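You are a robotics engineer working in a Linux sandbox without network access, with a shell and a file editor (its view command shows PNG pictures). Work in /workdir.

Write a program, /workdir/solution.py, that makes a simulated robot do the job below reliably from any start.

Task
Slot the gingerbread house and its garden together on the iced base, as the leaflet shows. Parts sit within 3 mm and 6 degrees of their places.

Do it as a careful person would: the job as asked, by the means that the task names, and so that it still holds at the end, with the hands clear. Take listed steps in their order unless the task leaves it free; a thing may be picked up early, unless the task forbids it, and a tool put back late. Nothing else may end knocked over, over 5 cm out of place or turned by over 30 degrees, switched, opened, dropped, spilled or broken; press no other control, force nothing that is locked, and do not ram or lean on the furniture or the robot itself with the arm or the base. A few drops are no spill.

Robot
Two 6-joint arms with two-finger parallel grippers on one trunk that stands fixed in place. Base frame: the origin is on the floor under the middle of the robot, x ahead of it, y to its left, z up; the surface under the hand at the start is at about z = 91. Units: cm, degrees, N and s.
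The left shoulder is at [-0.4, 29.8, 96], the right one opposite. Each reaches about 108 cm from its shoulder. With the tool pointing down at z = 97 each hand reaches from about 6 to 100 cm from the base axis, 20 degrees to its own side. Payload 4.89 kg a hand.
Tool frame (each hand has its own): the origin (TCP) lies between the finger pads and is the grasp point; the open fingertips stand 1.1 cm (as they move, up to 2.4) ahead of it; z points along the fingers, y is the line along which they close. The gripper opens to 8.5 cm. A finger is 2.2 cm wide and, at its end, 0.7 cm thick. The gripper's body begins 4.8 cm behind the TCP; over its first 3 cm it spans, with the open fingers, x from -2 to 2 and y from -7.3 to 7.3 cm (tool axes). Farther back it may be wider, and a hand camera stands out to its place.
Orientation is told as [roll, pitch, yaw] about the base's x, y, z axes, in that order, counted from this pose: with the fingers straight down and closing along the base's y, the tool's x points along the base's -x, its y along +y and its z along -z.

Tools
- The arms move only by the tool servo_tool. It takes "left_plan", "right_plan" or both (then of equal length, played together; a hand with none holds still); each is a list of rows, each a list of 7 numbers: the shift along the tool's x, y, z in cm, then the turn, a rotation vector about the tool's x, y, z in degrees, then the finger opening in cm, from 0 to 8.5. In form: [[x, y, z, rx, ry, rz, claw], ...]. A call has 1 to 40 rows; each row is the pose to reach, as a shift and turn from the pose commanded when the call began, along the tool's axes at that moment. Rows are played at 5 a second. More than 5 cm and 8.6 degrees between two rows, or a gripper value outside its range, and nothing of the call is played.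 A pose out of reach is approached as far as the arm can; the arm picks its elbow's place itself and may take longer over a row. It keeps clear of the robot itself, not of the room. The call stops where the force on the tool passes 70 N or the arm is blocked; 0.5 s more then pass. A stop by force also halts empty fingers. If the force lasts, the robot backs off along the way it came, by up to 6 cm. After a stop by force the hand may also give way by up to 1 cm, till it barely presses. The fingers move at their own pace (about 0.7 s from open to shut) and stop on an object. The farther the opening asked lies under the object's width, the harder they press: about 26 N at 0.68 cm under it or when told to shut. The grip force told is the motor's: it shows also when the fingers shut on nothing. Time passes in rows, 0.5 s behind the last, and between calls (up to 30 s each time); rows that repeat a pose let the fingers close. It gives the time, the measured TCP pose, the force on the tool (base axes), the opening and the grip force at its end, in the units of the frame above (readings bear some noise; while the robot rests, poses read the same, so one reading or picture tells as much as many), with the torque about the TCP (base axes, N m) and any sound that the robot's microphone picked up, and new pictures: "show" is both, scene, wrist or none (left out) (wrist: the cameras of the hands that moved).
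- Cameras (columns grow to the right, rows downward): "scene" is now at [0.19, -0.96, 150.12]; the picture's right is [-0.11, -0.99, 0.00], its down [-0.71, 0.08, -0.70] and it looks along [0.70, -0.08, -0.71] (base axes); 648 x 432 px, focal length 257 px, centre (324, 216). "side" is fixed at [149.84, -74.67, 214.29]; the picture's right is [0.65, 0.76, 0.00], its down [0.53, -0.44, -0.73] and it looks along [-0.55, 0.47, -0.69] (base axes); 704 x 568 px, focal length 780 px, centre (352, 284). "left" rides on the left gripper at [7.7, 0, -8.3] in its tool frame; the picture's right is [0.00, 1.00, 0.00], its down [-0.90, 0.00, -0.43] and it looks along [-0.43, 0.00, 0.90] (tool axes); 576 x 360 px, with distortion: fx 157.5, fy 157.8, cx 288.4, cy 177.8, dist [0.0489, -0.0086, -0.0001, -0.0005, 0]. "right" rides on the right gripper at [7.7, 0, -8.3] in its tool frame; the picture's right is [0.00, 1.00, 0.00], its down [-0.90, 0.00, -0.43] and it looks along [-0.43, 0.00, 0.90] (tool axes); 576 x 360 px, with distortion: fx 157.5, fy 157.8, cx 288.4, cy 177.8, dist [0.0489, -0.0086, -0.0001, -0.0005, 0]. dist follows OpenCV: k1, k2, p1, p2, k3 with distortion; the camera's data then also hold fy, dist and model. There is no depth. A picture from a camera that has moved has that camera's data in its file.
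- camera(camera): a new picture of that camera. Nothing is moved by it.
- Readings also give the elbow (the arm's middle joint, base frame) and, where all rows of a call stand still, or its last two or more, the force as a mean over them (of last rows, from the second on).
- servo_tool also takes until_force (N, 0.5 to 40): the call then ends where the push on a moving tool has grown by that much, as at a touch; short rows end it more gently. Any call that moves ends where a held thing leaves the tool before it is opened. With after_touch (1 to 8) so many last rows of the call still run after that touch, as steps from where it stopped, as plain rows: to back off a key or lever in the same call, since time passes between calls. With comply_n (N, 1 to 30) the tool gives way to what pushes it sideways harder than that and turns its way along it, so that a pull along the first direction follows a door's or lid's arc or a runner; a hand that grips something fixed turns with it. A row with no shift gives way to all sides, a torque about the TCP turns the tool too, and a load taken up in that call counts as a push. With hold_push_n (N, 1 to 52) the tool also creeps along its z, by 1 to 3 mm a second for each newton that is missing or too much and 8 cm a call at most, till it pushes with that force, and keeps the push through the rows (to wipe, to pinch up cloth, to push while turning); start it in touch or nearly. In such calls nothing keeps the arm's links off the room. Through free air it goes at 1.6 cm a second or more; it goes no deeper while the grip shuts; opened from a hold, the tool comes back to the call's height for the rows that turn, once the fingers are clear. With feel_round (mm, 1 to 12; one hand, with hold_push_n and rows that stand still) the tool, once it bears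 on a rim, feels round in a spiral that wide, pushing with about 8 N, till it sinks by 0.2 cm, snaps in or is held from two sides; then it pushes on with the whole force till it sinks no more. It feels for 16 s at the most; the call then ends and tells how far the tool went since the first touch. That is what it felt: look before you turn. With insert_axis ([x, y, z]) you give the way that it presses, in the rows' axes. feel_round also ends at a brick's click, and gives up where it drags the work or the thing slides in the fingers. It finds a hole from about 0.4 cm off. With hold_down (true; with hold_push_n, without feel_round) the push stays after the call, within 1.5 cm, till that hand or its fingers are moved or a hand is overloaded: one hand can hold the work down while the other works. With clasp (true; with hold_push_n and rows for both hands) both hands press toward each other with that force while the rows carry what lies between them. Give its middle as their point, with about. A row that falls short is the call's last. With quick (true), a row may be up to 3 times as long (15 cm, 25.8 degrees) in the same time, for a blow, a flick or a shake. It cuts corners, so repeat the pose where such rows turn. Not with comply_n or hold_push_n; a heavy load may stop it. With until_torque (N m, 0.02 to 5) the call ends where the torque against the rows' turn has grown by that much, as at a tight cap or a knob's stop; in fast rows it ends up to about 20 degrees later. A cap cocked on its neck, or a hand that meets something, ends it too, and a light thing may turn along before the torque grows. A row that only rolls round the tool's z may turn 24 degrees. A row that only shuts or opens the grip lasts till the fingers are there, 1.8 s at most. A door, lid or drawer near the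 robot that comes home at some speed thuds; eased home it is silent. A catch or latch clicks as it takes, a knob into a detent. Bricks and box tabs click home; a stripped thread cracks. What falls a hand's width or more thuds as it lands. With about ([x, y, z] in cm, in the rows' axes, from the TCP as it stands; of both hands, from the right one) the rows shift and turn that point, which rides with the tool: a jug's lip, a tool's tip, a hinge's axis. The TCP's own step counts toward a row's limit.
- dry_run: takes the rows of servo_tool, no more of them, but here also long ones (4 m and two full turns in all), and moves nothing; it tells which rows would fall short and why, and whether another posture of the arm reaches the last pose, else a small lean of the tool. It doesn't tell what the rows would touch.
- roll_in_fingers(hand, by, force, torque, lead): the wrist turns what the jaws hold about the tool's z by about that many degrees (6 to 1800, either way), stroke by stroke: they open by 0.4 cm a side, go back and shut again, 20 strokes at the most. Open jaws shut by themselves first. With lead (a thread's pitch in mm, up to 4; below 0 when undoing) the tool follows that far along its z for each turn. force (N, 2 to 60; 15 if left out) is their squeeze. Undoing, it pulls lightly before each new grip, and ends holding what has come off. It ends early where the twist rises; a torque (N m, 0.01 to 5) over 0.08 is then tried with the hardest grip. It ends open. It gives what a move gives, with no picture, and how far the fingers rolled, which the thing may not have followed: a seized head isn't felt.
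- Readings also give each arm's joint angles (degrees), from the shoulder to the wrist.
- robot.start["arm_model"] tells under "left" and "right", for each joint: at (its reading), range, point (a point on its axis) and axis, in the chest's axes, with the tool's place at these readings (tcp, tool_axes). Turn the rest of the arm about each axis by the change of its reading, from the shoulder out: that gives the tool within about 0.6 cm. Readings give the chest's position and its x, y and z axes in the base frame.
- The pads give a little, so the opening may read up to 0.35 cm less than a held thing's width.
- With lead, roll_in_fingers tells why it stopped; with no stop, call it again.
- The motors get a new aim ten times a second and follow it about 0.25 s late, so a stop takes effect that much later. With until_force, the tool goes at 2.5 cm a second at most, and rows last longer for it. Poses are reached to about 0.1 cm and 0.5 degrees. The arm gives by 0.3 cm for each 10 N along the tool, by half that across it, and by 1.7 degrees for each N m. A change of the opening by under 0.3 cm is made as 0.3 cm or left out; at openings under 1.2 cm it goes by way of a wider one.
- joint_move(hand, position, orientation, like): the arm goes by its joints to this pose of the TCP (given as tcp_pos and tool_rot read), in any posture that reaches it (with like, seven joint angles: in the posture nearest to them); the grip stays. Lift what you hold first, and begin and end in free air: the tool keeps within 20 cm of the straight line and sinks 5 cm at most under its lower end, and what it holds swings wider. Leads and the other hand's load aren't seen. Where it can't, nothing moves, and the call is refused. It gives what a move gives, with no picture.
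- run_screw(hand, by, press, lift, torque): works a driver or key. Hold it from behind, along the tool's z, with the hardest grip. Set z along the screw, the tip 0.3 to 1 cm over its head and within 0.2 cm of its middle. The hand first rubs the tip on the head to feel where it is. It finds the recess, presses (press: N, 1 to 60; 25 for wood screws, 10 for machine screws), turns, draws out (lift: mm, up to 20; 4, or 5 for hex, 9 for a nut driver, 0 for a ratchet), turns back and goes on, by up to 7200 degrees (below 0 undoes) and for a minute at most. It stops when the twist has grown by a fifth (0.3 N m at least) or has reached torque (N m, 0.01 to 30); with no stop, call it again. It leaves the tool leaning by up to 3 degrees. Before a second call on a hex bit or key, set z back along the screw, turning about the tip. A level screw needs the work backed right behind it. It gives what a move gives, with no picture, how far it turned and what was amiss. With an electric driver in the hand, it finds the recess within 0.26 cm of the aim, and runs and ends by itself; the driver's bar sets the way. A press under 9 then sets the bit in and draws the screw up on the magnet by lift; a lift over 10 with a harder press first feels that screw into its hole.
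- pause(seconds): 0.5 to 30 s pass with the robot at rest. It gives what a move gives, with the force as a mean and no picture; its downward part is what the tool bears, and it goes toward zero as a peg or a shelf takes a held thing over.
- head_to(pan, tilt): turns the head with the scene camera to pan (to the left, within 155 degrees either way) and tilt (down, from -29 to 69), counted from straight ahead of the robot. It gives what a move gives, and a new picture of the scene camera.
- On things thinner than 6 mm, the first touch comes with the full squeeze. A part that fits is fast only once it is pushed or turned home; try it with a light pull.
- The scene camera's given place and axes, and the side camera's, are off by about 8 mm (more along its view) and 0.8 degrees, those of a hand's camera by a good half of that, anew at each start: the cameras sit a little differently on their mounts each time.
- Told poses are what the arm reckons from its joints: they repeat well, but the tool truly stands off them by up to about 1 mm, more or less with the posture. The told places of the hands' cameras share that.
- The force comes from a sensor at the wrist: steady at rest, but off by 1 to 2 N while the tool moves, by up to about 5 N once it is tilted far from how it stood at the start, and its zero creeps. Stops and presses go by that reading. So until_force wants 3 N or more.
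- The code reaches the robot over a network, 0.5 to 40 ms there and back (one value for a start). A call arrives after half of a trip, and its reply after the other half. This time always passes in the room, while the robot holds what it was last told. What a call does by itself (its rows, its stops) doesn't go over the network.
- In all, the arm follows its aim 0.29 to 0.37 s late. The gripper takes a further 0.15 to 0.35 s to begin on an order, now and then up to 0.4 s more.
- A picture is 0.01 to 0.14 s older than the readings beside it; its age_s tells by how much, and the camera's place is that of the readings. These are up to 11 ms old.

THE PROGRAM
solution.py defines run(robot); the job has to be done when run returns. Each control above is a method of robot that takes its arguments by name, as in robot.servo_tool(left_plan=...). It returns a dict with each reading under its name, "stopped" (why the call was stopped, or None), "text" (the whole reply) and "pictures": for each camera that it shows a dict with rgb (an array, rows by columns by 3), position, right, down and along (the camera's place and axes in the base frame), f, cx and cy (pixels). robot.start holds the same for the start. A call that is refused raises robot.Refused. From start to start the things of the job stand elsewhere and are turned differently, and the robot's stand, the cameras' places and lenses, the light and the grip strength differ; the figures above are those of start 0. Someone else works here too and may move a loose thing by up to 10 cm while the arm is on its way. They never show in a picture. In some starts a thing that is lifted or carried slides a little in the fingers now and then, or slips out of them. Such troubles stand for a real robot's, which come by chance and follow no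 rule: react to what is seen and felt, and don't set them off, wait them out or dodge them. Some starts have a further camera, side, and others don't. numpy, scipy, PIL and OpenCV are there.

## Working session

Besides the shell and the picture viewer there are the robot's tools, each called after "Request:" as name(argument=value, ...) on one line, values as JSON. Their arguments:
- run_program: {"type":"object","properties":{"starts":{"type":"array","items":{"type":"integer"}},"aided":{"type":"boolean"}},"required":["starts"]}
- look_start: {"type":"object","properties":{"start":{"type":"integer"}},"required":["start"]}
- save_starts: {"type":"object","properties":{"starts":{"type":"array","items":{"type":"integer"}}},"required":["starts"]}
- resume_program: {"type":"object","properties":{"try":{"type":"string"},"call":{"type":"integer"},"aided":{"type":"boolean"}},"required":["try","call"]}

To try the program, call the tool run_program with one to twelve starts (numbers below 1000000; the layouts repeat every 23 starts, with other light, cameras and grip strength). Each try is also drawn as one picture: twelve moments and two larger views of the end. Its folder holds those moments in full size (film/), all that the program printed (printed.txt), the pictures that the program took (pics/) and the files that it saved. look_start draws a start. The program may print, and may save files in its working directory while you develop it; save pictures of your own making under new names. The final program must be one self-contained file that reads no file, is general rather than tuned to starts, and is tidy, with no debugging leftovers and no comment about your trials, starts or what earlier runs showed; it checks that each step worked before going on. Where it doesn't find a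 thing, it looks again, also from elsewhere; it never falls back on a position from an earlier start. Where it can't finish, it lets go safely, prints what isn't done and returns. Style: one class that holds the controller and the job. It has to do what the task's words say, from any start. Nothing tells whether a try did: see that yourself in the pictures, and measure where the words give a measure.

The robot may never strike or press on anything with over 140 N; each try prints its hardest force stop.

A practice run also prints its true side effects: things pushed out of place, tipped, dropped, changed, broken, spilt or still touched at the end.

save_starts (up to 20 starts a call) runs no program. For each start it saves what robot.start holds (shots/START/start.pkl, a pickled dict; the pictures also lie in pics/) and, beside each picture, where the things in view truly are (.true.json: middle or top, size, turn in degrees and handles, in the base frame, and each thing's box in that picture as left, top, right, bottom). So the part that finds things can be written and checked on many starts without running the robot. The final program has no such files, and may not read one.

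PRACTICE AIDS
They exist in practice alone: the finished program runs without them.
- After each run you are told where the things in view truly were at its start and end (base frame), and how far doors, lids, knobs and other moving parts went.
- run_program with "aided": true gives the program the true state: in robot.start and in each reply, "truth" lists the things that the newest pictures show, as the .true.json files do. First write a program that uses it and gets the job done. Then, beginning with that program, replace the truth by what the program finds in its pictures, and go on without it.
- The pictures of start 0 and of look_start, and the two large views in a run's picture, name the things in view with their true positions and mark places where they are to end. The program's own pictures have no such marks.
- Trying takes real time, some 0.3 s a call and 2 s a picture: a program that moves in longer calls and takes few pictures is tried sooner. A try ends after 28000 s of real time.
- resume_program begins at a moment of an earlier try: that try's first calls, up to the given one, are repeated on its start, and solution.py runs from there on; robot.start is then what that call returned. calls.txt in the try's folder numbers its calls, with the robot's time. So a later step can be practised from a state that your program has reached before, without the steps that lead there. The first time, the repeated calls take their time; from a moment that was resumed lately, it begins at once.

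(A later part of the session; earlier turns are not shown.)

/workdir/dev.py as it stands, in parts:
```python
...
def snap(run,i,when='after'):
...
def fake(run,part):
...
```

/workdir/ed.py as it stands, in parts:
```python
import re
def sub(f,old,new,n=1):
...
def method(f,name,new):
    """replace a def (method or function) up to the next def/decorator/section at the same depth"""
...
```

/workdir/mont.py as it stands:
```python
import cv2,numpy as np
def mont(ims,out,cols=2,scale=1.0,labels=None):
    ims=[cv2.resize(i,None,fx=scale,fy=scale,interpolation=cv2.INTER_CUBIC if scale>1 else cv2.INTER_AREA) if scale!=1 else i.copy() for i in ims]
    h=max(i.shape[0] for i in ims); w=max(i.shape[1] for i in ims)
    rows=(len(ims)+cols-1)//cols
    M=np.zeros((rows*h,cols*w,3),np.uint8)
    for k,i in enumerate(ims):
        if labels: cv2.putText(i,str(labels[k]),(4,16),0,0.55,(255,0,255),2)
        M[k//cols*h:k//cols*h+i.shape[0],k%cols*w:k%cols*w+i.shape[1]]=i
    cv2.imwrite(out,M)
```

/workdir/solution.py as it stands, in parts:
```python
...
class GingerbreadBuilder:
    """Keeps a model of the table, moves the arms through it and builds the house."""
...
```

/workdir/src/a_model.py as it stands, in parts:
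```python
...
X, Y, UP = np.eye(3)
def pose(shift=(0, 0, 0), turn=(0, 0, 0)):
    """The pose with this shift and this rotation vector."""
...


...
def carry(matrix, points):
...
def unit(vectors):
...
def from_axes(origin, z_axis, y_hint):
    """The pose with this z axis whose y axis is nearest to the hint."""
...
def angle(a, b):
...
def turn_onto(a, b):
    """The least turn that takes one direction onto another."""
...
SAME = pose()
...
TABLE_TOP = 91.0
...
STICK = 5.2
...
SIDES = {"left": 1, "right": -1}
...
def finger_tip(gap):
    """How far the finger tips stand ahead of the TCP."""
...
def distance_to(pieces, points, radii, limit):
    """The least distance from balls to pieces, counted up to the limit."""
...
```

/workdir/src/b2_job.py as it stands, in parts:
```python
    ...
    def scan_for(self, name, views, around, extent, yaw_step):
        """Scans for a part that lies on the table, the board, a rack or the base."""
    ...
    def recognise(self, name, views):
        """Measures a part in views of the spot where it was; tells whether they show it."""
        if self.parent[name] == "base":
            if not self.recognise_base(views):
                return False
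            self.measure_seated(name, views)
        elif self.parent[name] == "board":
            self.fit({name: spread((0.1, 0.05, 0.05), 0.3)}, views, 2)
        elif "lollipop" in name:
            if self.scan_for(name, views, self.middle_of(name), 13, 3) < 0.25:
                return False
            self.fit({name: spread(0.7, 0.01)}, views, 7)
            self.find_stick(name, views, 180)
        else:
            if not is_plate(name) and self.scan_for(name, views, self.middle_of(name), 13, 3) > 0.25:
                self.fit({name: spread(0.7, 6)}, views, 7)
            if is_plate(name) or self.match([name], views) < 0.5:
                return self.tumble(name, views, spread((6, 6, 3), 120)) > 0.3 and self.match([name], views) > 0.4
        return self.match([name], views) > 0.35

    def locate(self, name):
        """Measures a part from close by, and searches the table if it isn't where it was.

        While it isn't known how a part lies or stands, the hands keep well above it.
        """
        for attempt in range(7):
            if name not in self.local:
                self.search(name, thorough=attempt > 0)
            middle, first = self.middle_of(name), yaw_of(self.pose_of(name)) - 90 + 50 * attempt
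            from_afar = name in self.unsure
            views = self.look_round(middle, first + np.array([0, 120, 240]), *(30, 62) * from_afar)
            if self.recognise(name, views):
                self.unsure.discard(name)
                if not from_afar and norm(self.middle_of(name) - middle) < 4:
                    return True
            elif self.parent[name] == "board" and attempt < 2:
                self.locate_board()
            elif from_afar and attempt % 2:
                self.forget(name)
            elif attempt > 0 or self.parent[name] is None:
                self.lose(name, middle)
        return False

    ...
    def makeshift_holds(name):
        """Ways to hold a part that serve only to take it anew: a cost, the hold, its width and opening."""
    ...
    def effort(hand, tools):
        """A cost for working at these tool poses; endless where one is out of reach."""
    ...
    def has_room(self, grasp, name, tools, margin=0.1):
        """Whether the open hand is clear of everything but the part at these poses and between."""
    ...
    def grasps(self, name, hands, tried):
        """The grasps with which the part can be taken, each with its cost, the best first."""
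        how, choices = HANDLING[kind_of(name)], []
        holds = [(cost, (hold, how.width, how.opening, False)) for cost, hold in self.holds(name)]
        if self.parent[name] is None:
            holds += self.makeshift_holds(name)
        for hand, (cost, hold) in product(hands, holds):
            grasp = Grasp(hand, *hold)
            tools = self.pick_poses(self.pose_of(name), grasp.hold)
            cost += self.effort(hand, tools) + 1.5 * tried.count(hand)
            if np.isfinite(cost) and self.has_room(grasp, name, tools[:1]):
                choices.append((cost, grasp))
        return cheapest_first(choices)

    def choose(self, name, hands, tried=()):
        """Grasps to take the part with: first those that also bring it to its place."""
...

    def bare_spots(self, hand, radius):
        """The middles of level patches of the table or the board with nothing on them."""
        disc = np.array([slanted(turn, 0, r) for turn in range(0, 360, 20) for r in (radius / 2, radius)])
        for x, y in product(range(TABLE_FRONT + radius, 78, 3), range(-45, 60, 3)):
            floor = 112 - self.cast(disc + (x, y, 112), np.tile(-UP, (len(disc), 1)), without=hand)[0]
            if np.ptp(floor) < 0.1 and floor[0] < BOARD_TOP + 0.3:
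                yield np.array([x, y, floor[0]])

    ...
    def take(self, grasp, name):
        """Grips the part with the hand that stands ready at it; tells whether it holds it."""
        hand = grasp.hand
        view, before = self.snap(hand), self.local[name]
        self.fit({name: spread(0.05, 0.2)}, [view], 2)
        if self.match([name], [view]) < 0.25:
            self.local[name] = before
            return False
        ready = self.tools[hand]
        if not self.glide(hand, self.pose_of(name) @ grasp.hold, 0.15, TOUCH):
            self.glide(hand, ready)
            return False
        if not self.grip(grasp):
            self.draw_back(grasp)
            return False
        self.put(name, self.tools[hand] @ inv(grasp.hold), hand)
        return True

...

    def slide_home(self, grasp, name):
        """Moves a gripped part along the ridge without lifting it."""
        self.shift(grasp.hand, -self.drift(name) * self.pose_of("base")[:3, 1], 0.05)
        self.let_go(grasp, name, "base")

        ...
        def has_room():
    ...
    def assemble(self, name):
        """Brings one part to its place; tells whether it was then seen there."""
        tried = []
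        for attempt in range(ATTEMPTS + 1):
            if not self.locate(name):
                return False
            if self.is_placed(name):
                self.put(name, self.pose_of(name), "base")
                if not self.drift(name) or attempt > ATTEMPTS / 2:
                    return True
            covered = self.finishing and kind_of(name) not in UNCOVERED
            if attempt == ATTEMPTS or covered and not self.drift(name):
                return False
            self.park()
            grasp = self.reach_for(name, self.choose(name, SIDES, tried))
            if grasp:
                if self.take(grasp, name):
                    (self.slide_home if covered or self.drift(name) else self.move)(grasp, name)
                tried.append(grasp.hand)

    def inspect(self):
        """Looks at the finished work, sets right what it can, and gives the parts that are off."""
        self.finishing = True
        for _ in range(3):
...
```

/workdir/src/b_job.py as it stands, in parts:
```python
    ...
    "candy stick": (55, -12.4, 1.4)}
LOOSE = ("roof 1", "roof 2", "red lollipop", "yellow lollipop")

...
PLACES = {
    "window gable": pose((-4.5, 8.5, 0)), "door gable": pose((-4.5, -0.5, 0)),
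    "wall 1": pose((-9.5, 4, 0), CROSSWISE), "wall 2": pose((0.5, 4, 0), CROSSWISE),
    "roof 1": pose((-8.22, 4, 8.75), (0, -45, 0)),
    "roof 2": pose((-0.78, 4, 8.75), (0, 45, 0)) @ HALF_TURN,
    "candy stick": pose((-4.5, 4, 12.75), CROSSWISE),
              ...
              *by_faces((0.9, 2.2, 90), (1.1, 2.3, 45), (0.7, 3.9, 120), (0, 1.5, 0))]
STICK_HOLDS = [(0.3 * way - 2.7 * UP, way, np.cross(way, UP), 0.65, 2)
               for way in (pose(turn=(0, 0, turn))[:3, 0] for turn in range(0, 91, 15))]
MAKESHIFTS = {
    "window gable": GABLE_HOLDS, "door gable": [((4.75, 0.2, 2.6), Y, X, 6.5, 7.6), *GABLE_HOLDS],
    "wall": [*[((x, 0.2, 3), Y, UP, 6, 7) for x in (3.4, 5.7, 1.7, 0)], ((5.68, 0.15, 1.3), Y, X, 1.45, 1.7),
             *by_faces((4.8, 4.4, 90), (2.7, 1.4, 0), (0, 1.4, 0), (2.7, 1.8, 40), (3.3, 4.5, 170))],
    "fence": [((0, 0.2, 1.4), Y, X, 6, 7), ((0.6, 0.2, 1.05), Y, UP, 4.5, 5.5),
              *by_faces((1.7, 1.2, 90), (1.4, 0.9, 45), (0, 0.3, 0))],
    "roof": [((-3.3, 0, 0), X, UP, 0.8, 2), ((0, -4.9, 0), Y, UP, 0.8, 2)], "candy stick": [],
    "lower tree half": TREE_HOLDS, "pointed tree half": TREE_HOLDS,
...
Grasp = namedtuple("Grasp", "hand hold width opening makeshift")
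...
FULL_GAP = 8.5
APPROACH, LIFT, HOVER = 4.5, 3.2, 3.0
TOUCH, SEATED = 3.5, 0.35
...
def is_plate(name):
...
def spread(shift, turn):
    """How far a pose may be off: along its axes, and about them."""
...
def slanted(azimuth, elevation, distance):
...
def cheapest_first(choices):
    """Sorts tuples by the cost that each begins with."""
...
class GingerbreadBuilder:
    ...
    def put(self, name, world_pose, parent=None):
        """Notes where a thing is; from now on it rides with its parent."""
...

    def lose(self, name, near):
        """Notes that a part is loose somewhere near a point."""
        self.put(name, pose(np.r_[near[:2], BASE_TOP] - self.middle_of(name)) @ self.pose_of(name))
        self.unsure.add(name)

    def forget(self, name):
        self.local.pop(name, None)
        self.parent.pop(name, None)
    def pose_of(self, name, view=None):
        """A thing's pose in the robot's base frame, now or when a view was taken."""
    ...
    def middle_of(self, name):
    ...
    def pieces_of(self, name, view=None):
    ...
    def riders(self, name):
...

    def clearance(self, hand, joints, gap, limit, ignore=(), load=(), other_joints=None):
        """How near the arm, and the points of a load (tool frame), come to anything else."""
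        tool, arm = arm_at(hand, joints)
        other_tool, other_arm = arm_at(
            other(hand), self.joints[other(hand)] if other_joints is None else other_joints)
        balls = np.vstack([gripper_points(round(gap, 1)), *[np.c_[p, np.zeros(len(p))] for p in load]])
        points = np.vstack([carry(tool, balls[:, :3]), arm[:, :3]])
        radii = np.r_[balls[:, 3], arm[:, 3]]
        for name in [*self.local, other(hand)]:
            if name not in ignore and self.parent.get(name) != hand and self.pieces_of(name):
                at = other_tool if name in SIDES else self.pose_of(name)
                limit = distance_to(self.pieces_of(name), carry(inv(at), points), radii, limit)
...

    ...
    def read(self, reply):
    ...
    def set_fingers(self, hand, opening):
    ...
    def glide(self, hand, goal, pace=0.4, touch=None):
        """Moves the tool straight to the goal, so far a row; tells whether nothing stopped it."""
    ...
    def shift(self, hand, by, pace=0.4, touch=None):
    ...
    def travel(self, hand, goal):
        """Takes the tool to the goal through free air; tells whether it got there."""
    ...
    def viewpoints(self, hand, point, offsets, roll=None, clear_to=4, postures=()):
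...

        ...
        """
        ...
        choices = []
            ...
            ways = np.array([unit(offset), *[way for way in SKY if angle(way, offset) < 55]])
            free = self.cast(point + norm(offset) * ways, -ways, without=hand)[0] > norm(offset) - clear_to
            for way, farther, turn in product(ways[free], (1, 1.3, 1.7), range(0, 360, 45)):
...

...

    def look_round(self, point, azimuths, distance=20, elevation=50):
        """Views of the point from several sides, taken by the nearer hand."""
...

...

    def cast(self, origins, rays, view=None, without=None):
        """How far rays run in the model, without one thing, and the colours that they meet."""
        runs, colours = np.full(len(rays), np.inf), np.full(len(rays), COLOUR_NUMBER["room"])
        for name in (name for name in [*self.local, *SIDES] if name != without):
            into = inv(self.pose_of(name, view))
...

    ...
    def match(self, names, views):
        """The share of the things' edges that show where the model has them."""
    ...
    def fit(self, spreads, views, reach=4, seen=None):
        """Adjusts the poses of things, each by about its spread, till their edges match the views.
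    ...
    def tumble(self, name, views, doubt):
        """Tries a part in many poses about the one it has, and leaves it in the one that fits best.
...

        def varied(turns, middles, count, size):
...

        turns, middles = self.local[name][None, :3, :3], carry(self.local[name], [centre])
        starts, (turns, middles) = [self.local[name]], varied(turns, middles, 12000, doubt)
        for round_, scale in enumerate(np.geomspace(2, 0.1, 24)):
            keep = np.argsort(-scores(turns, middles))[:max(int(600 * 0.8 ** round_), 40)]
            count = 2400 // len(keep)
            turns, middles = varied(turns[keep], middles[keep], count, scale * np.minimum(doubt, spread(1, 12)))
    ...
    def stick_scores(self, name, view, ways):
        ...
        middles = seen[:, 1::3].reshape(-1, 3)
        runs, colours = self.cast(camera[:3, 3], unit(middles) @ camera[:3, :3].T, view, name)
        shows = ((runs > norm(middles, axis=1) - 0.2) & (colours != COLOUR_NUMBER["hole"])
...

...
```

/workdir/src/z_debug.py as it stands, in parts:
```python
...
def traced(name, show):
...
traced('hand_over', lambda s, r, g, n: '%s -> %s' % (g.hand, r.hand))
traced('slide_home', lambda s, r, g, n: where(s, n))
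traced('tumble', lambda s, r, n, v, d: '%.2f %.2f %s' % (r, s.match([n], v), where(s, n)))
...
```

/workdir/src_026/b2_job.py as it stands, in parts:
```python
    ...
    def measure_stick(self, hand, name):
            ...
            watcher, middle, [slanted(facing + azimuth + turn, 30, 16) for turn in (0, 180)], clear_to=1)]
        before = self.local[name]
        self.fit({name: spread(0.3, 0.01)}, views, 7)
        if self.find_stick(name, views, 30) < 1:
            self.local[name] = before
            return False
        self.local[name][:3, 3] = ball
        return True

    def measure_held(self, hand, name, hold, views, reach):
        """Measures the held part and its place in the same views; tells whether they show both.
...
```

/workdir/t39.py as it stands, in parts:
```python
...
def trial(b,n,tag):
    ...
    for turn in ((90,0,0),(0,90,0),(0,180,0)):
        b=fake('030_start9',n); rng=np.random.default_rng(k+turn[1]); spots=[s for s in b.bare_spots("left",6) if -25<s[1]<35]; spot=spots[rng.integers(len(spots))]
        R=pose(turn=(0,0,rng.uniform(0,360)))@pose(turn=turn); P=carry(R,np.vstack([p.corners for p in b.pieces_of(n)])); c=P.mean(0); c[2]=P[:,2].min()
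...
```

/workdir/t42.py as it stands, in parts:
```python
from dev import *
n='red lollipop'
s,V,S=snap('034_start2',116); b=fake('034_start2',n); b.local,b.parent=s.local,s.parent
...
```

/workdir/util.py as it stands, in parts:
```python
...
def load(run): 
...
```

View /workdir/pics/a.png

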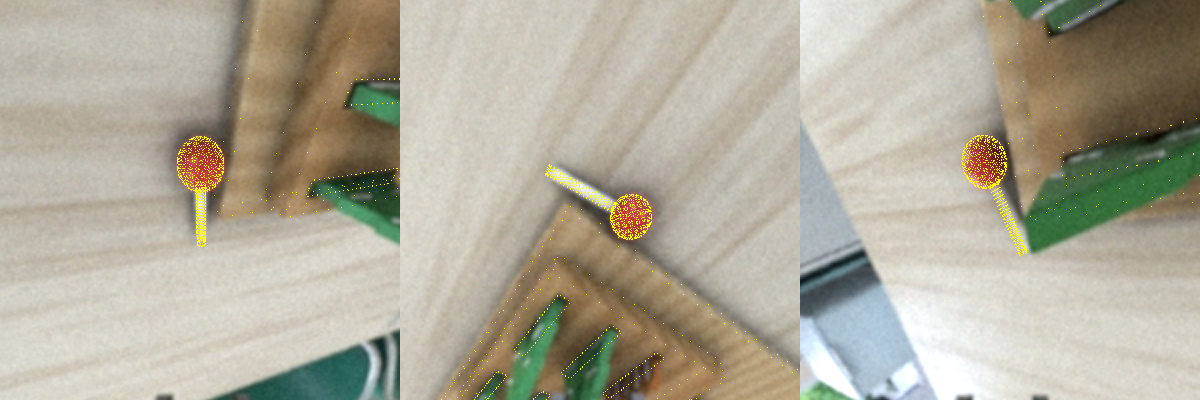

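```bash
cd /workdir && cat > t43.py <<'E'
from dev import *
n='red lollipop'; run=sys.argv[1]
b=fake(run,n); rng=np.random.default_rng(1)
for k in PLACES:
    if 'lolli' not in k and 'fence' not in k: b.local[k]=PLACES[k]; b.parent[k]='base'
b.forget('yellow lollipop')
def floor(p): return 112-b.cast(np.array([[p[0],p[1],112.]]),-UP[None],without=n)[0][0]
def dist(T):
    P=np.vstack([carry(T,[[0,0,0]]),carry(T,-UP*np.linspace(1.2,STICK-.2,12)[:,None])]); R=np.r_[1.2,[.27]*12]
    ds={}
    for k in b.local:
        if k!=n and b.pieces_of(k): ds[k]=distance_to(b.pieces_of(k),carry(inv(b.pose_of(k)),P),R,5)
    return ds
res=[];t0=time.time()
while len(res)<int(sys.argv[2]):
    p=np.array([rng.uniform(45,88),rng.uniform(-42,35),0]); f=floor(p)
    if f>92.3: continue
    p[2]=f+1.2; yaw=rng.uniform(0,360); d=slanted(yaw,0,1); ft=floor(p+5*d)
    if ft>92.3: continue
    z=-unit(5.1*d+(ft+.27-p[2])*UP); T=from_axes(p,z,UP)
    ds=dist(T)
    if min(ds.values())<-.08: continue
    up=dist(pose(.5*UP)@T)
    if min(up.values())>.42 and min(dist(pose(.9*UP)@T).values())>.8 and rng.random()<.9: continue
    b.put(n,T)
    C=list(islice(b.choose(n,SIDES),1))
    res.append(0 if not C else 1 if C[0].makeshift else 2)
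    if not C: print(p,'yaw %.0f'%yaw,'board',carry(inv(b.pose_of('board')),p),'base',carry(inv(b.pose_of('base')),p),flush=True)
print(np.bincount(res),time.time()-t0)
E
(OMP_NUM_THREADS=1 python3 t43.py 034_start2 60 > /tmp/o1 2>&1 &  OMP_NUM_THREADS=1 python3 t43.py 034_start0 60 > /tmp/o2 2>&1; wait); cat /tmp/o1 /tmp/o2
```

```text
[81.66  3.66 93.39] yaw 94 board [25.57  3.25  1.2 ] base [-1.9  13.23 -1.24]
[81.11 13.94 93.39] yaw 131 board [15.28  2.85  1.2 ] base [-12.19  12.84  -1.24]
[ 87.46 -10.74  92.2 ] yaw 108 board [40.06  8.82  0.01] base [12.59 18.78 -2.45]
[ 78.86 -14.31  93.4 ] yaw 195 board [43.49  0.17  1.2 ] base [16.01 10.12 -1.24]
[87.94 -5.37 92.2 ] yaw 107 board [34.7   9.38  0.01] base [ 7.23 19.35 -2.45]
[82.05 -8.69 93.39] yaw 98 board [37.92  3.45  1.2 ] base [10.45 13.41 -1.24]
[82.34 -6.52 93.39] yaw 248 board [35.76  3.77  1.2 ] base [ 8.28 13.73 -1.24]
[84.65 18.17 93.38] yaw 43 board [11.11  6.46  1.2 ] base [-16.37  16.45  -1.25]
[85.08  5.7  93.39] yaw 160 board [23.59  6.7   1.2 ] base [-3.89 16.68 -1.25]
[55.84  0.88 93.39] yaw 277 board [ 27.95 -22.61   1.2 ] base [  0.44 -12.64  -1.18]
[10 10 40] 71.51613974571228
[81.66  3.66 92.2 ] yaw 94 board [24.96  8.86  0.05] base [ 22.85 -18.76  -2.35]
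[ 79.84 -15.68  93.35] yaw 196 board [44.15  5.83  1.2 ] base [  7.64 -30.83  -1.17]
[ 84.37 -29.89  92.2 ] yaw 273 board [58.61  9.46  0.05] base [  0.51 -43.93  -2.3 ]
[64.82 11.   93.36] yaw 311 board [16.57 -7.5   1.2 ] base [16.49 -1.51 -1.22]
[ 62.06 -25.78  93.36] yaw 153 board [ 53.11 -12.54   1.2 ] base [-11.96 -24.99  -1.16]
[58.7  15.91 93.37] yaw 129 board [ 11.3 -13.3   1.2] base [15.8   6.29 -1.22]
[ 6 13 41] 58.88677453994751
```

```bash
cd /workdir && cat > e14.py <<'E'
from ed import *
sub('b_job','''    def clearance(self, hand, joints, gap, limit, ignore=(), load=(), other_joints=None):
        """How near the arm, and the points of a load (tool frame), come to anything else."""
''','''    def top_at(self, points, without=None):
        """The heights of whatever is uppermost at these places on the table."""
        origins = np.array(points) * (1, 1, 0) + 112 * UP
        return 112 - self.cast(origins, np.tile(-UP, (len(origins), 1)), without=without)[0]

    def clearance(self, hand, joints, gap, limit, ignore=(), load=(), other_joints=None):
        """How near the arm, and the points of a load (tool frame), come to anything else."""
''')
sub('b2_job','''            floor = 112 - self.cast(disc + (x, y, 112), np.tile(-UP, (len(disc), 1)), without=hand)[0]
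''','''            floor = self.top_at(disc + (x, y, 0), hand)
''')
method('b_job','lose','''
    def lose(self, name):
        """Notes that a part is loose, somewhere about the spot under the one where it was."""
        middle, was = self.middle_of(name), self.pose_of(name)
        self.forget(name)
        drop = middle[2] - max(self.top_at([middle], self.hand_at(middle))[0], TABLE_TOP) - 1
        self.put(name, pose(-drop * UP) @ was)
        self.unsure.add(name)
''') if 0 else None
sub('b2_job','''    def bare_spots(self''','''    def strokes(self, name):
        """Ways to draw a part out of a tight spot, each with the count of grasps that it opens up."""
        was = self.pose_of(name)
        points = carry(was, np.vstack([p.points for p in self.pieces_of(name)])) + 0.3 * UP
        things = [thing for thing in self.local if thing != name and self.pieces_of(thing)]

        def room(shift):
            return min(distance_to(self.pieces_of(thing), carry(inv(self.pose_of(thing)), points + shift),
                                   np.zeros(len(points)), 0.1) for thing in things)

        found = []
        for stroke in (slanted(azimuth, 0, STROKE) for azimuth in range(0, 360, 30)):
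            if min(room(share * stroke) for share in (0.2, 0.4, 0.7, 1)) > room(0) - 0.1:
                self.put(name, pose(stroke / 2) @ was)
                found.append((len(self.grasps(name, SIDES, ())), stroke))
        self.put(name, was)
        return found

    def drags(self, name):
        """Ways to drag a part by a finger tip on its top, the best first: hand, tool pose and stroke."""
        top = carry(self.pose_of(name), self.pieces_of(name)[0].centre)
        top[2] = self.top_at([top])[0]
        choices = []
        for (count, stroke), hand, turn, lean in product(self.strokes(name), SIDES, range(0, 360, 45),
                                                         (0, 15, -15, 30, -30)):
            tool = (from_axes(top - stroke / 4, -UP, np.cross(UP, stroke)) @ pose(turn=(0, 0, turn))
                    @ pose(turn=(lean, 0, 0)) @ pose((0, -0.7 * np.sign(lean), -finger_tip(0))))
            tools = [tool, pose(stroke) @ tool, pose(LIFT * UP) @ tool, pose(stroke + LIFT * UP) @ tool]
            cost = self.effort(hand, tools) + abs(lean) / 15 + turn % 180 / 45 - np.log1p(count)
            if np.isfinite(cost):
                choices.append((cost, hand, tools))
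        return ((hand, tools) for _, hand, tools in cheapest_first(choices)
                if self.has_room(Grasp(hand, SAME, 0, 0, True), name, tools))

    def bare_spots(self''')
sub('b_job','APPROACH, LIFT, HOVER = 4.5, 3.2, 3.0','APPROACH, LIFT, HOVER, STROKE = 4.5, 3.2, 3.0, 3.4')
sub('b_job',"np.cross(way, UP), 0.65, 2)","np.cross(way, UP), 0.65, 1.4)")
E
python3 e14.py; python3 - <<'E'
s=open('/workdir/t43.py').read()
s=s.replace("""    res.append(0 if not C""","""    if not C or C[0].makeshift:
        keep=MAKESHIFTS[n]; MAKESHIFTS[n]=[]; S=b.strokes(n); D=list(islice(b.drags(n),1)); MAKESHIFTS[n]=keep
        print('stick' if C else 'none ',p,'strokes',[c for c,_ in S],'drag',[(h,t[0][:3,2].round(1)) for h,t in D],flush=True)
    res.append(0 if not C""").replace("    if not C: print(p","    if 0: print(p")
open('/workdir/t43.py','w').write(s)
E
(OMP_NUM_THREADS=1 python3 t43.py 034_start2 50 > /tmp/o1 2>&1 &  OMP_NUM_THREADS=1 python3 t43.py 034_start0 50 > /tmp/o2 2>&1; wait); cat /tmp/o1 /tmp/o2
```

```text
none  [81.66  3.66 93.39] strokes [1, 0, 0, 0, 0, 0, 2] drag []
none  [81.11 13.94 93.39] strokes [0, 0, 0] drag [('left', array([-0.2, -0.4, -0.9]))]
stick [ 87.96 -21.81  92.2 ] strokes [10, 6, 0, 0, 0, 0, 6] drag [('right', array([ 0.1,  0.2, -1. ]))]
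stick [ 61.58 -40.47  92.2 ] strokes [0, 0, 8, 46, 46, 46, 8] drag [('right', array([ 0.,  0., -1.]))]
stick [50.45 20.09 92.2 ] strokes [0, 20, 110, 114, 118, 32, 2] drag [('left', array([ 0.,  0., -1.]))]
none  [ 87.46 -10.74  92.2 ] strokes [0, 0, 0, 0, 0, 0, 0] drag [('right', array([ 0.3, -0. , -1. ]))]
stick [ 62.25 -14.97  93.4 ] strokes [0, 0, 2, 82, 77, 50] drag [('right', array([ 0.,  0., -1.]))]
none  [ 78.86 -14.31  93.4 ] strokes [0, 0, 0] drag [('right', array([ 0.,  0., -1.]))]
stick [87.18 14.37 92.2 ] strokes [0, 0, 0, 0] drag [('left', array([ 0.,  0., -1.]))]
none  [87.94 -5.37 92.2 ] strokes [6, 0, 0, 0, 0, 0, 0] drag [('right', array([ 0.2,  0.2, -1. ]))]
stick [81.53 12.8  93.39] strokes [12, 12, 0, 0, 6] drag [('left', array([-0.1, -0.5, -0.9]))]
stick [ 65.78 -14.42  93.4 ] strokes [0, 0, 0, 25, 60, 18] drag [('right', array([-0.2,  0.1, -1. ]))]
none  [82.05 -8.69 93.39] strokes [37, 28, 1, 0, 0, 0, 40] drag [('right', array([ 0.,  0., -1.]))]
none  [82.34 -6.52 93.39] strokes [33, 25, 10, 0, 0, 25, 33] drag [('right', array([ 0.,  0., -1.]))]
stick [86.83 28.32 92.2 ] strokes [0, 0, 0, 0] drag [('left', array([ 0.,  0., -1.]))]
none  [84.65 18.17 93.38] strokes [1, 0, 18, 13, 8] drag [('left', array([ 0.,  0., -1.]))]
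[ 8  8 34] 117.5210702419281
none  [81.66  3.66 92.2 ] strokes [0, 0, 0, 0, 0, 0] drag [('left', array([ 0.,  0., -1.]))]
none  [ 79.84 -15.68  93.35] strokes [12, 9, 5, 0, 0, 0] drag [('right', array([ 0.,  0., -1.]))]
stick [61.18 -9.59 93.36] strokes [15, 0, 0, 0, 5, 108, 102] drag [('right', array([ 0.,  0., -1.]))]
stick [ 77.39 -15.99  93.35] strokes [6, 18, 22, 20, 7, 0] drag [('right', array([ 0.,  0., -1.]))]
stick [69.1   5.76 93.36] strokes [19, 32, 32, 19, 2, 2] drag [('left', array([-0.3, -0. , -1. ]))]
stick [80.59 20.58 92.2 ] strokes [6, 1, 6] drag [('left', array([ 0.,  0., -1.]))]
stick [79.94 33.42 92.2 ] strokes [12, 2, 0, 0, 0, 1] drag [('left', array([ 0.,  0., -1.]))]
stick [ 84.37 -29.89  92.2 ] strokes [48, 26, 0, 0, 0, 0, 14] drag [('right', array([ 0.,  0., -1.]))]
stick [86.46 16.73 92.2 ] strokes [0, 0, 18, 27, 18, 0, 0] drag [('left', array([ 0.3,  0. , -1. ]))]
stick [80.25 29.83 92.2 ] strokes [20, 9, 1, 0, 0, 0, 6] drag [('left', array([ 0.,  0., -1.]))]
stick [64.82 11.   93.36] strokes [51, 75, 65, 59, 0, 0, 0, 0] drag [('left', array([ 0.,  0., -1.]))]
none  [ 62.06 -25.78  93.36] strokes [0, 6, 44, 43, 20] drag [('right', array([ 0.,  0., -1.]))]
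stick [70.6  -0.1  93.36] strokes [104, 0, 0, 0, 0, 88, 111, 117] drag [('left', array([ 0.,  0., -1.]))]
stick [ 47.36 -24.6   92.2 ] strokes [0, 1, 17, 36, 32, 4, 0] drag [('right', array([ 0.,  0., -1.]))]
none  [58.7  15.91 93.37] strokes [0, 0, 0, 0] drag [('left', array([-0.3, -0. , -1. ]))]
stick [ 77.57 -38.41  93.35] strokes [0, 0, 6, 49, 50, 47, 10] drag [('right', array([ 0.,  0., -1.]))]
stick [ 84.6  -22.48  92.2 ] strokes [44, 44, 30, 0, 0, 16, 44] drag [('right', array([ 0.,  0., -1.]))]
stick [86.62 12.27 92.2 ] strokes [0, 7, 0] drag [('left', array([ 0.2,  0.1, -1. ]))]
[ 4 14 32] 130.18853878974915
```

```bash
cd /workdir && ./lg 030_start5 515 545 | cut -c1-140 | head -20; ls runs/030_start5; cat runs/030_start5/printed.txt | head; grep -n "broke\|snap\|crack\|sound\|heard" runs/030_start5/calls.txt | head -5
```

```text
516 find_stick#104 red lollipop 2.19 [0.71 0.66 0.82] mid [59.6 -11.17 93.12] yaw 41.9 tilt 82.2 
516 recognise#105 red lollipop True mid [59.6 -11.17 93.12] yaw 41.9 tilt 82.2 [0.9, 0.55, 0.68] 
522 set_fingers right ask 0.34 gap 0.56 grip 10.4 
522 take red lollipop right MAKESHIFT True gap 0.56 grip 10.4 lean 8 joints [21. 20. 97. 119. 98. 60.] F [-0.25 0.54 -1.07] 
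523 hand_over red lollipop right -> right 
527 align right red lollipop foot [-0.01 -0.01 0.06] turn [0.09 -0.2 0.67] F [-0.62 0. -1.47] 
529 lower red lollipop height -0.02 F [0.4 0.8 -0.3] grip 10.1 
531 let_go red lollipop mid [59.45 -11.21 93.11] yaw 41.8 tilt 82.0 
531 set_down red lollipop mid [59.45 -11.21 93.11] yaw 41.8 tilt 82.0 
537 find_stick#107 red lollipop 2.18 [0.71 0.64 0.83] mid [59.45 -11.23 93.11] yaw 42.4 tilt 82.4 
537 recognise#108 red lollipop True mid [59.45 -11.23 93.11] yaw 42.4 tilt 82.4 [0.89, 0.76, 0.78] 
542 set_fingers left ask 0.34 gap 0.56 grip 11.2 
542 take red lollipop left MAKESHIFT True gap 0.56 grip 11.2 lean 8 joints [34. 33. 77. 118. 88. -4.] F [-0.61 1.41 0.83] 
543 hand_over red lollipop left -> left 
calls.txt
film
film.png
log.txt
pics
printed.txt
snaps.pkl
solution.py
states.pkl
Not done: red lollipop, yellow lollipop, fence 1, fence 2
cpu 185
```

```bash
cd /workdir && ./lg 030_start5 543 700 | grep "set_fingers\|take\|lower\|STOP" | cut -c1-110 | head -24
```

```text
549 lower red lollipop height -0.03 F [0.26 0.79 1.71] grip 11.5 
563 set_fingers right ask 0.34 gap 0.40 grip 33.8 
563 take red lollipop right MAKESHIFT True gap 0.40 grip 33.8 lean 9 joints [21. 20. 97. 119. 98. 60.] F [-0.2
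570 lower red lollipop height 0.01 F [-0.3 0.5 -0.3] grip 33.5 
583 set_fingers left ask 0.34 gap 0.40 grip 33.6 
583 take red lollipop left MAKESHIFT True gap 0.40 grip 33.6 lean 10 joints [34. 32. 80. 122. 88. -5.] F [-1.1
595 lower red lollipop height -0.01 F [-0.62 1.24 1.66] grip 33.0 
610 set_fingers right ask 0.34 gap 0.40 grip 33.6 
610 take red lollipop right MAKESHIFT True gap 0.40 grip 33.6 lean 11 joints [22. 18. 101. 127. 98. 64.] F [0.
618 lower red lollipop height -0.04 F [0.12 0.87 -1.14] grip 33.5 
631 set_fingers left ask 0.34 gap 0.40 grip 33.9 
631 take red lollipop left MAKESHIFT True gap 0.40 grip 33.9 lean 11 joints [36. 32. 80. 123. 94. -9.] F [-1. 
643 lower red lollipop height -0.02 F [-0.89 0.86 1.27] grip 33.6 
658 set_fingers right ask 0.34 gap 0.40 grip 33.9 
658 take red lollipop right MAKESHIFT True gap 0.40 grip 33.9 lean 10 joints [21. 17. 102. 127. 96. 65.] F [0.
670 lower red lollipop height -0.02 F [-0.18 0.77 -0.12] grip 33.9 
685 set_fingers right ask 1.95 gap 2.21 grip 9.0 
685 take red lollipop right True gap 2.21 grip 9.0 lean 60 joints [25. 29. 125. 211. 111. -167.] F [0.24 10.21
696 lower red lollipop height -0.06 F [-0.63 3.05 -4.2 ] grip 6.6 
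```

```bash
cd /workdir && cat > e15.py <<'E'
from ed import *
method('b_job','top_at','''
    def top_at(self, points, *without):
        """The heights of whatever is uppermost at these places on the table, the hands aside."""
        origins = np.array(points) * (1, 1, 0) + 112 * UP
        runs, _ = self.cast(origins, np.tile(-UP, (len(origins), 1)), without=(*SIDES, *without))
        return np.maximum(112 - runs, TABLE_TOP)
''')
sub('b_job','view=None, without=None):\n        """How far rays run in the model, without one thing,','view=None, without=()):\n        """How far rays run in the model, without some things,')
sub('b_job','if name != without):','if name not in without):')
sub('b_job','-ways, without=hand)','-ways, without=[hand])')
sub('b_job','camera[:3, :3].T, view, name)','camera[:3, :3].T, view, [name])')
sub('b2_job','self.top_at(disc + (x, y, 0), hand)','self.top_at(disc + (x, y, 0), *self.riders(hand))')
method('b_job','lose','''
    def lose(self, name, near):
        """Notes that a part is loose, on whatever there is about a point."""
        middle = np.r_[near[:2], self.top_at([near], name) + 1.5]
        self.put(name, pose(middle - self.middle_of(name)) @ self.pose_of(name))
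        self.unsure.add(name)
''')
sub('b_job','''varied(turns, middles, 12000, doubt)
''','''varied(turns, middles, 12000, doubt)
        if self.parent[name] is None:
            middles[1::2, 2] = self.top_at(middles[1::2], name) + 0.4 + np.abs(chance.normal(0, 2, 6000))
''')
sub('b2_job','''            if not is_plate(name) and self.scan_for(name, views, self.middle_of(name), 13, 3) > 0.25:
                self.fit({name: spread(0.7, 6)}, views, 7)
            if is_plate(name) or self.match([name], views) < 0.5:
                return self.tumble(name, views, spread((6, 6, 3), 120)) > 0.3 and self.match([name], views) > 0.4
        return self.match([name], views) > 0.35
''','''            before = self.local[name]
            if is_plate(name) or self.scan_for(name, views, self.middle_of(name), 13, 3) < 0.25:
                self.local[name] = before
            else:
                self.fit({name: spread(0.7, 6)}, views, 7)
            if is_plate(name) or name in self.unsure or self.match([name], views) < 0.5:
                return self.tumble(name, views, spread((6, 6, 3), 120)) > 0.3 and self.match([name], views) > 0.4
        return self.match([name], views) > 0.35
''')
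sub('b2_job','''        if self.parent[name] is None:
            holds += self.makeshift_holds(name)''','''        if self.parent[name] is None and ("lollipop" not in name or len(tried) > 1):
            holds += self.makeshift_holds(name)''')
sub('b2_job','''                self.put(name, pose(stroke / 2) @ was)
                found.append((len(self.grasps(name, SIDES, ())), stroke))
''','''                count = 0
                for self.local[name] in (pose(0.5 * stroke) @ was, pose(1.3 * stroke) @ was):
                    count += len(self.grasps(name, SIDES, ()))
                found.append((count, stroke))
''')
sub('b2_job','''    def slide_home(''','''    def drag(self, name):
        """Draws a loose part a little way with a finger tip; gives the hand that did, if one did."""
        for hand, (start, end, above, _) in islice(self.drags(name), 20):
            self.set_fingers(hand, 0)
            if self.travel(hand, above):
                if self.glide(hand, pose(0.6 * UP) @ start, 0.15, TOUCH):
                    self.shift(hand, -UP, 0.05, TOUCH)
                    self.shift(hand, (end - start)[:3, 3], 0.1, 2 * TOUCH)
                self.shift(hand, LIFT * UP)
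                return hand
        return None

    def slide_home(''')
sub('b2_job','''                tried.append(grasp.hand)

''','''                tried.append(grasp.hand)
            elif self.parent[name] is None:
                tried.append(self.drag(name))

''')
sub('b2_job','''            from_afar = name in self.unsure
            views = self.look_round(middle, first + np.array([0, 120, 240]), *(30, 62) * from_afar)
''','''            from_afar = name in self.unsure
            distance, elevation = (30, 62) if from_afar else (20, 50)
            views = self.look_round(middle, first + np.array([0, 120, 240]), distance, elevation)
''')
sub('b_job','azimuths, distance=20, elevation=50):','azimuths, distance, elevation):')
sub('z_debug',"traced('slide_home'","traced('drag', lambda s, r, n: '%s F %s' % (r, s.forces[r or 'left']))\ntraced('slide_home'")
E
python3 e15.py; ./mk; cat > t44.py <<'E'
from dev import *
for run,i,n in (('034_start2',88,'candy stick'),('034_start2',86,'candy stick'),('034_start15',63,'roof 1'),('034_start15',65,'roof 1'),('034_start2',63,'roof 1'),('032_start16',49,'wall 1'),('032_start16',74,'lower tree half 2'),('032_start21',59,'wall 2')):
    b,V,S=snap(run,i-(0 if 'wall' in n or 'tree' in n else 1),'before'); b.lose(n,b.middle_of(n)); m=b.middle_of(n); t=time.time()
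    print(run,n,m,b.recognise(n,V),b.middle_of(n),'%.0f'%angle(b.pose_of(n)[:3,2],UP),[round(float(b.match([n],[v])),2) for v in V],'%.0fs'%(time.time()-t))
E
python3 t44.py
```

```text
034_start2 candy stick [ 72.44   5.44 108.43] False [ 72.27  11.93 109.57] 134 [0.13, 0.11] 3s
034_start2 candy stick [ 72.44   5.44 108.43] False [ 72.19   5.46 107.35] 107 [0.71, 0.17] 3s
034_start15 roof 1 [42.36 -1.09 95.59] True [ 41.76 -14.05  92.42] 177 [0.83, 0.87, 0.88] 3s
034_start15 roof 1 [ 41.76 -14.14  92.5 ] True [ 41.75 -14.06  92.25] 180 [0.73, 0.8, 0.74] 3s
034_start2 roof 1 [52.28 -8.29 92.5 ] True [ 49.4  -10.27  93.41] 12 [0.73, 0.56, 0.6] 3s
032_start16 wall 1 [49.12 19.97 96.07] False [47.18 18.89 96.  ] 113 [0.2, 0.22, 0.69] 2s
032_start16 lower tree half 2 [ 71.67 -15.92  95.86] False [ 76.6  -14.47  94.8 ] 133 [0.3, 0.96, 0.25] 2s
032_start21 wall 2 [53.83 -0.99 96.1 ] True [ 54.56  -2.68 101.95] 45 [0.77, 0.9, 0.74] 2s
```

```bash
cd /workdir && cat > e16.py <<'E'
from ed import *
sub('b_job','''    "roof": [((-3.3, 0, 0), X, UP, 0.8, 2), ((0, -4.9, 0), Y, UP, 0.8, 2)], "candy stick": [],''','''    "roof": ROOF_HOLDS, "candy stick": [],''')
sub('b_job','''MAKESHIFTS = {''','''ROOF_HOLDS = [((depth - edge) * way + rise * UP, way + slope * UP, UP, 0.8, 2.4)
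              for slope, depth, rise in ((0, 1.6, 0), (0.3, 1.4, 0.15), (0.7, 1.1, 0.25))
              for way, edge in ((X, 4.9), (Y, 6.5))]
MAKESHIFTS = {''')
sub('b2_job','''        self.put(name, self.tools[hand] @ inv(grasp.hold), hand)
        return True''','''        held = inv(grasp.hold)
        if grasp.makeshift and "roof" in name:  # it tips till it lies square between the pads
            tips = pose(finger_tip(grasp.width) * UP)
            held = tips @ turn_onto(held[:3, 2], np.sign(held[1, 2]) * Y) @ inv(tips) @ held
        self.put(name, self.tools[hand] @ held, hand)
        return True''')
E
python3 e16.py; cat > t45.py <<'E'
from dev import *
exec(open('t39.py').read().split('k=int')[0].split('\n',1)[1])
n='roof 1'
s,V,S=snap('034_start15',71); b=fake('034_start15',n); b.local,b.parent=s.local,s.parent; trial(b,n,'real')
for k,turn in enumerate(((0,180,0),(0,180,0),(0,155,0),(0,155,0),(162,0,0),(162,0,0))):
    b=fake('030_start9',n); rng=np.random.default_rng(k); spots=[s for s in b.bare_spots("left",7) if -35<s[1]<35]; spot=spots[rng.integers(len(spots))]
    R=pose(turn=(0,0,rng.uniform(0,360)))@pose(turn=turn); P=carry(R,np.vstack([p.corners for p in b.pieces_of(n)])); c=P.mean(0); c[2]=P[:,2].min()
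    b.put(n,pose(spot-c)@R); trial(b,n,(turn,spot))
E
python3 t45.py
```

```text
roof 1 real right True 0.8 True -> left [ 39.79 -20.92 106.04] [ 0.27 -0.06 -0.96] [-0.61  0.37 -0.71] 1 3 s 14
roof 1 ((0, 180, 0), array([70.  ,  3.  , 92.15])) right True 0.8 True -> left [ 39.72 -20.68 105.81] [ 0.39 -0.32 -0.86] [-0.61  0.37 -0.71] 0 4 s 14
roof 1 ((0, 180, 0), array([67.  , -9.  , 92.15])) left True 0.8 True -> right [ 42.21 -22.46 111.18] [ 0.62 -0.34 -0.71] [-0.63  0.32 -0.71] 0 4 s 14
roof 1 ((0, 155, 0), array([70.  ,  3.  , 92.15])) left True 0.8 True -> right [ 47.72  25.65 111.18] [-0.61 -0.37 -0.71] [ 0.21  0.15 -0.97] 0 3 s 13
roof 1 ((0, 155, 0), array([70.  , -9.  , 92.15])) left True 0.8 True -> right [ 47.72  25.65 111.18] [-0.61 -0.37 -0.71] [ 0.21  0.15 -0.97] 1 4 s 14
roof 1 ((162, 0, 0), array([70.  , -9.  , 92.15])) left True 0.8 True -> right [ 47.72  25.65 111.18] [-0.61 -0.37 -0.71] [ 0.37  0.49 -0.79] 1 4 s 14
roof 1 ((162, 0, 0), array([70.  , -9.  , 92.15])) right True 0.8 True -> left [ 38.75 -20.15 104.74] [ 0.59 -0.38 -0.71] [-0.61  0.37 -0.71] 1 4 s 14
```

```bash
cd /workdir && cat > mks <<'E'
#!/usr/bin/env python3
# mks RUN snapindex "part" call : resume from the state after that snap
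import sys,pickle,os,glob
os.system('/workdir/mk')
s=pickle.load(open(glob.glob(f'/workdir/runs/{sys.argv[1]}')[0]+'/snaps.pkl','rb'))['snaps'][int(sys.argv[2])]
S=(int(sys.argv[4]),*map(dict,s['after']),s['tints'],{h:round(float(g),1) for h,g in s['views'][-1].gaps.items()})
S[4].update({h:min(g,8.5) for h,g in S[4].items()})
open('/workdir/solution.py','a').write('RESUME = %r\n'%pickle.dumps((sys.argv[3],S))); print(S[4])
E
chmod +x mks; ./mks 034_start15 63 "roof 1" 277; cat >> solution.py <<'E'
_a = GingerbreadBuilder.assemble
GingerbreadBuilder.assemble = lambda s, n: _a(s, n) if n == 'roof 1' else False
E
```

```text
{'left': 2.0, 'right': 3.6}
```

Request:
resume_program(try="034_start15", call=277)

```text
start 15: the program ran to its end; ended at 1535 s after 163 calls; force stops 0; side effects: ginger roof1 broken; picture: runs/035_start15/film.png
truly, at the start (base frame, cm): iced base middle [47.4, 11.4, 93.3], turned 85.0 degrees; window gable middle [79.7, 29.8, 99.1], turned -94.0 degrees; door gable middle [75.2, 30.1, 99.1], turned -94.0 degrees; gingerbread wall middle [70.8, 30.4, 95.5], turned -94.0 degrees; gingerbread roof middle [48.9, 33.3, 93.4], turned -93.0 degrees; gingerbread wall middle [66.3, 30.7, 95.5], turned -94.0 degrees; gingerbread roof middle [48.4, -31.4, 93.5], turned -98.0 degrees; candy stick middle [59.4, -24.0, 93.6], turned -4.0 degrees; lower tree half middle [73.1, -19.8, 96.9], turned -94.0 degrees; lower tree half middle [72.5, -29.8, 96.9], turned -94.0 degrees; pointed tree half middle [77.3, -20.1, 97.4], turned -94.0 degrees; pointed tree half middle [76.7, -30.1, 97.4], turned -94.0 degrees; gingerbread fence middle [68.9, -19.6, 94.8], turned -94.0 degrees; gingerbread fence middle [68.3, -29.6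, 94.8], turned -94.0 degrees; red lollipop middle [79.7, -34.7, 94.2], turned -160.0 degrees; yellow lollipop middle [63.7, -13.0, 93.0], turned 125.0 degrees
truly, at the end (base frame, cm): iced base middle [47.4, 11.4, 93.3], turned 85.0 degrees; window gable middle [37.8, 7.7, 99.1], turned 85.0 degrees; door gable middle [46.7, 7.0, 100.0], turned 85.0 degrees; gingerbread wall middle [43.0, 12.3, 97.1], turned 176.0 degrees; gingerbread roof middle [48.8, 33.3, 93.4], turned -93.0 degrees; gingerbread wall middle [42.2, 2.3, 97.1], turned 175.0 degrees; gingerbread roof middle [35.7, -13.0, 92.2], turned 95.0 degrees; candy stick middle [59.4, -24.0, 93.6], turned -4.0 degrees; lower tree half middle [73.1, -19.8, 96.9], turned -94.0 degrees; lower tree half middle [72.5, -29.8, 96.9], turned -94.0 degrees; pointed tree half middle [77.3, -20.1, 97.4], turned -94.0 degrees; pointed tree half middle [76.7, -30.1, 97.4], turned -94.0 degrees; gingerbread fence middle [68.9, -19.6, 94.8], turned -94.0 degrees; gingerbread fence middle [68.3, -29.6, 94.8], turned -94.0 degrees; red lollipop middle [79.7, -34.7, 94.2], turned -160.0 degrees; yellow lollipop middle [63.7, -13.0, 93.0], turned 125.0 degrees
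Not done: roof 1, roof 2, candy stick, lower tree half 1, lower tree half 2, pointed tree half 1, pointed tree half 2, red lollipop, yellow lollipop, fence 1, fence 2
cpu 79
```

```bash
cd /workdir; ./lg 035_start15 | grep -v "tumble" | cut -c1-140 | head -50
```

```text
284 recognise#1 roof 1 True mid [41.74 -14.04 92.27] yaw -86.0 tilt 179.8 [0.83, 0.7, 0.81] 
290 set_fingers right ask 0.60 gap 1.15 grip 17.0 
292 take roof 1 right MAKESHIFT False gap 2.45 grip 0.1 lean 55 joints [-23. -8. 132. 91. 43. -42.] F [-0.16 -0.93 -1.21] 
298 recognise#3 roof 1 True mid [41.85 -14.17 93.85] yaw 93.9 tilt 0.5 [0.57, 0.48, 0.58] 
304 set_fingers left ask 1.85 gap 1.83 grip 0.1 
306 set_fingers left ask 1.79 gap 1.83 grip 0.1 
308 set_fingers left ask 1.72 gap 1.71 grip 0.0 
310 set_fingers left ask 1.65 gap 1.64 grip 0.1 
312 set_fingers left ask 1.55 gap 1.52 grip 0.1 
314 take roof 1 left False gap 3.63 grip 0.1 lean 1 joints [46. 25. 80. 104. 90. -4.] F [0.33 0.41 0.5 ] 
321 recognise#5 roof 1 True mid [41.8 -14.19 93.86] yaw 94.1 tilt 0.6 [0.55, 0.54, 0.48] 
327 set_fingers right ask 1.85 gap 1.83 grip 0.0 
329 set_fingers right ask 1.79 gap 1.77 grip 0.0 
331 set_fingers right ask 1.72 gap 1.77 grip 0.1 
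333 set_fingers right ask 1.65 gap 1.64 grip 0.0 
335 set_fingers right ask 1.55 gap 1.55 grip 0.1 
337 take roof 1 right False gap 3.63 grip 0.1 lean 1 joints [20. -5. 115. 111. 89. -2.] F [0.02 -0.31 -0.52] 
343 recognise#7 roof 1 True mid [41.81 -14.15 93.87] yaw 94.1 tilt 0.2 [0.55, 0.49, 0.48] 
348 set_fingers left ask 1.85 gap 1.83 grip 0.1 
350 set_fingers left ask 1.79 gap 1.83 grip 0.0 
352 set_fingers left ask 1.72 gap 1.71 grip 0.2 
354 set_fingers left ask 1.65 gap 1.64 grip 0.0 
356 set_fingers left ask 1.55 gap 1.52 grip 0.1 
358 take roof 1 left False gap 3.63 grip 0.0 lean 1 joints [46. 25. 80. 104. 91. -4.] F [0.38 0.44 0.58] 
365 recognise#9 roof 1 True mid [41.81 -14.18 93.85] yaw 94.2 tilt 0.3 [0.56, 0.5, 0.48] 
370 set_fingers right ask 1.85 gap 1.83 grip 0.0 
372 set_fingers right ask 1.79 gap 1.77 grip 0.1 
374 set_fingers right ask 1.72 gap 1.77 grip 0.1 
376 set_fingers right ask 1.65 gap 1.64 grip 0.0 
378 set_fingers right ask 1.55 gap 1.55 grip 0.0 
380 take roof 1 right False gap 3.63 grip 0.0 lean 0 joints [20. -5. 115. 111. 90. -2.] F [0.92 -0.1 -0.1 ] 
386 recognise#11 roof 1 True mid [41.8 -14.13 93.85] yaw 94.1 tilt 0.1 [0.56, 0.47, 0.5] 
391 set_fingers left ask 1.85 gap 1.80 grip 0.1 
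393 set_fingers left ask 1.79 gap 1.80 grip 0.1 
395 set_fingers left ask 1.72 gap 1.71 grip 0.1 
397 set_fingers left ask 1.65 gap 1.61 grip 0.1 
399 set_fingers left ask 1.55 gap 1.52 grip 0.1 
401 take roof 1 left False gap 3.63 grip 0.0 lean 0 joints [46. 24. 81. 105. 90. -4.] F [0.16 0.12 0.74] 
408 recognise#13 roof 1 True mid [41.8 -14.16 92.07] yaw 94.2 tilt 179.6 [0.78, 0.66, 0.7] 
409 reach_for roof 1 NO GRASP 
410 set_fingers right ask 0.00 gap 0.00 grip 24.4 
415 drag roof 1 right F [0.49 0.11 -0.97] (20s)
421 recognise#15 roof 1 True mid [41.82 -14.16 92.06] yaw -85.9 tilt 179.3 [0.79, 0.89, 0.67] 
422 reach_for roof 1 NO GRASP 
422 set_fingers right ask 0.00 gap 0.00 grip 24.5 
427 drag roof 1 right F [0.22 0.44 -0.51] (22s)
433 recognise#17 roof 1 True mid [35.64 -13.13 92.04] yaw 94.5 tilt 179.5 [1.0, 0.75, 0.87] 
439 recognise#19 roof 1 True mid [35.77 -13.16 93.86] yaw 94.4 tilt 0.6 [0.53, 0.57, 0.48] 
439 assemble roof 1 ==== False (78s)
```

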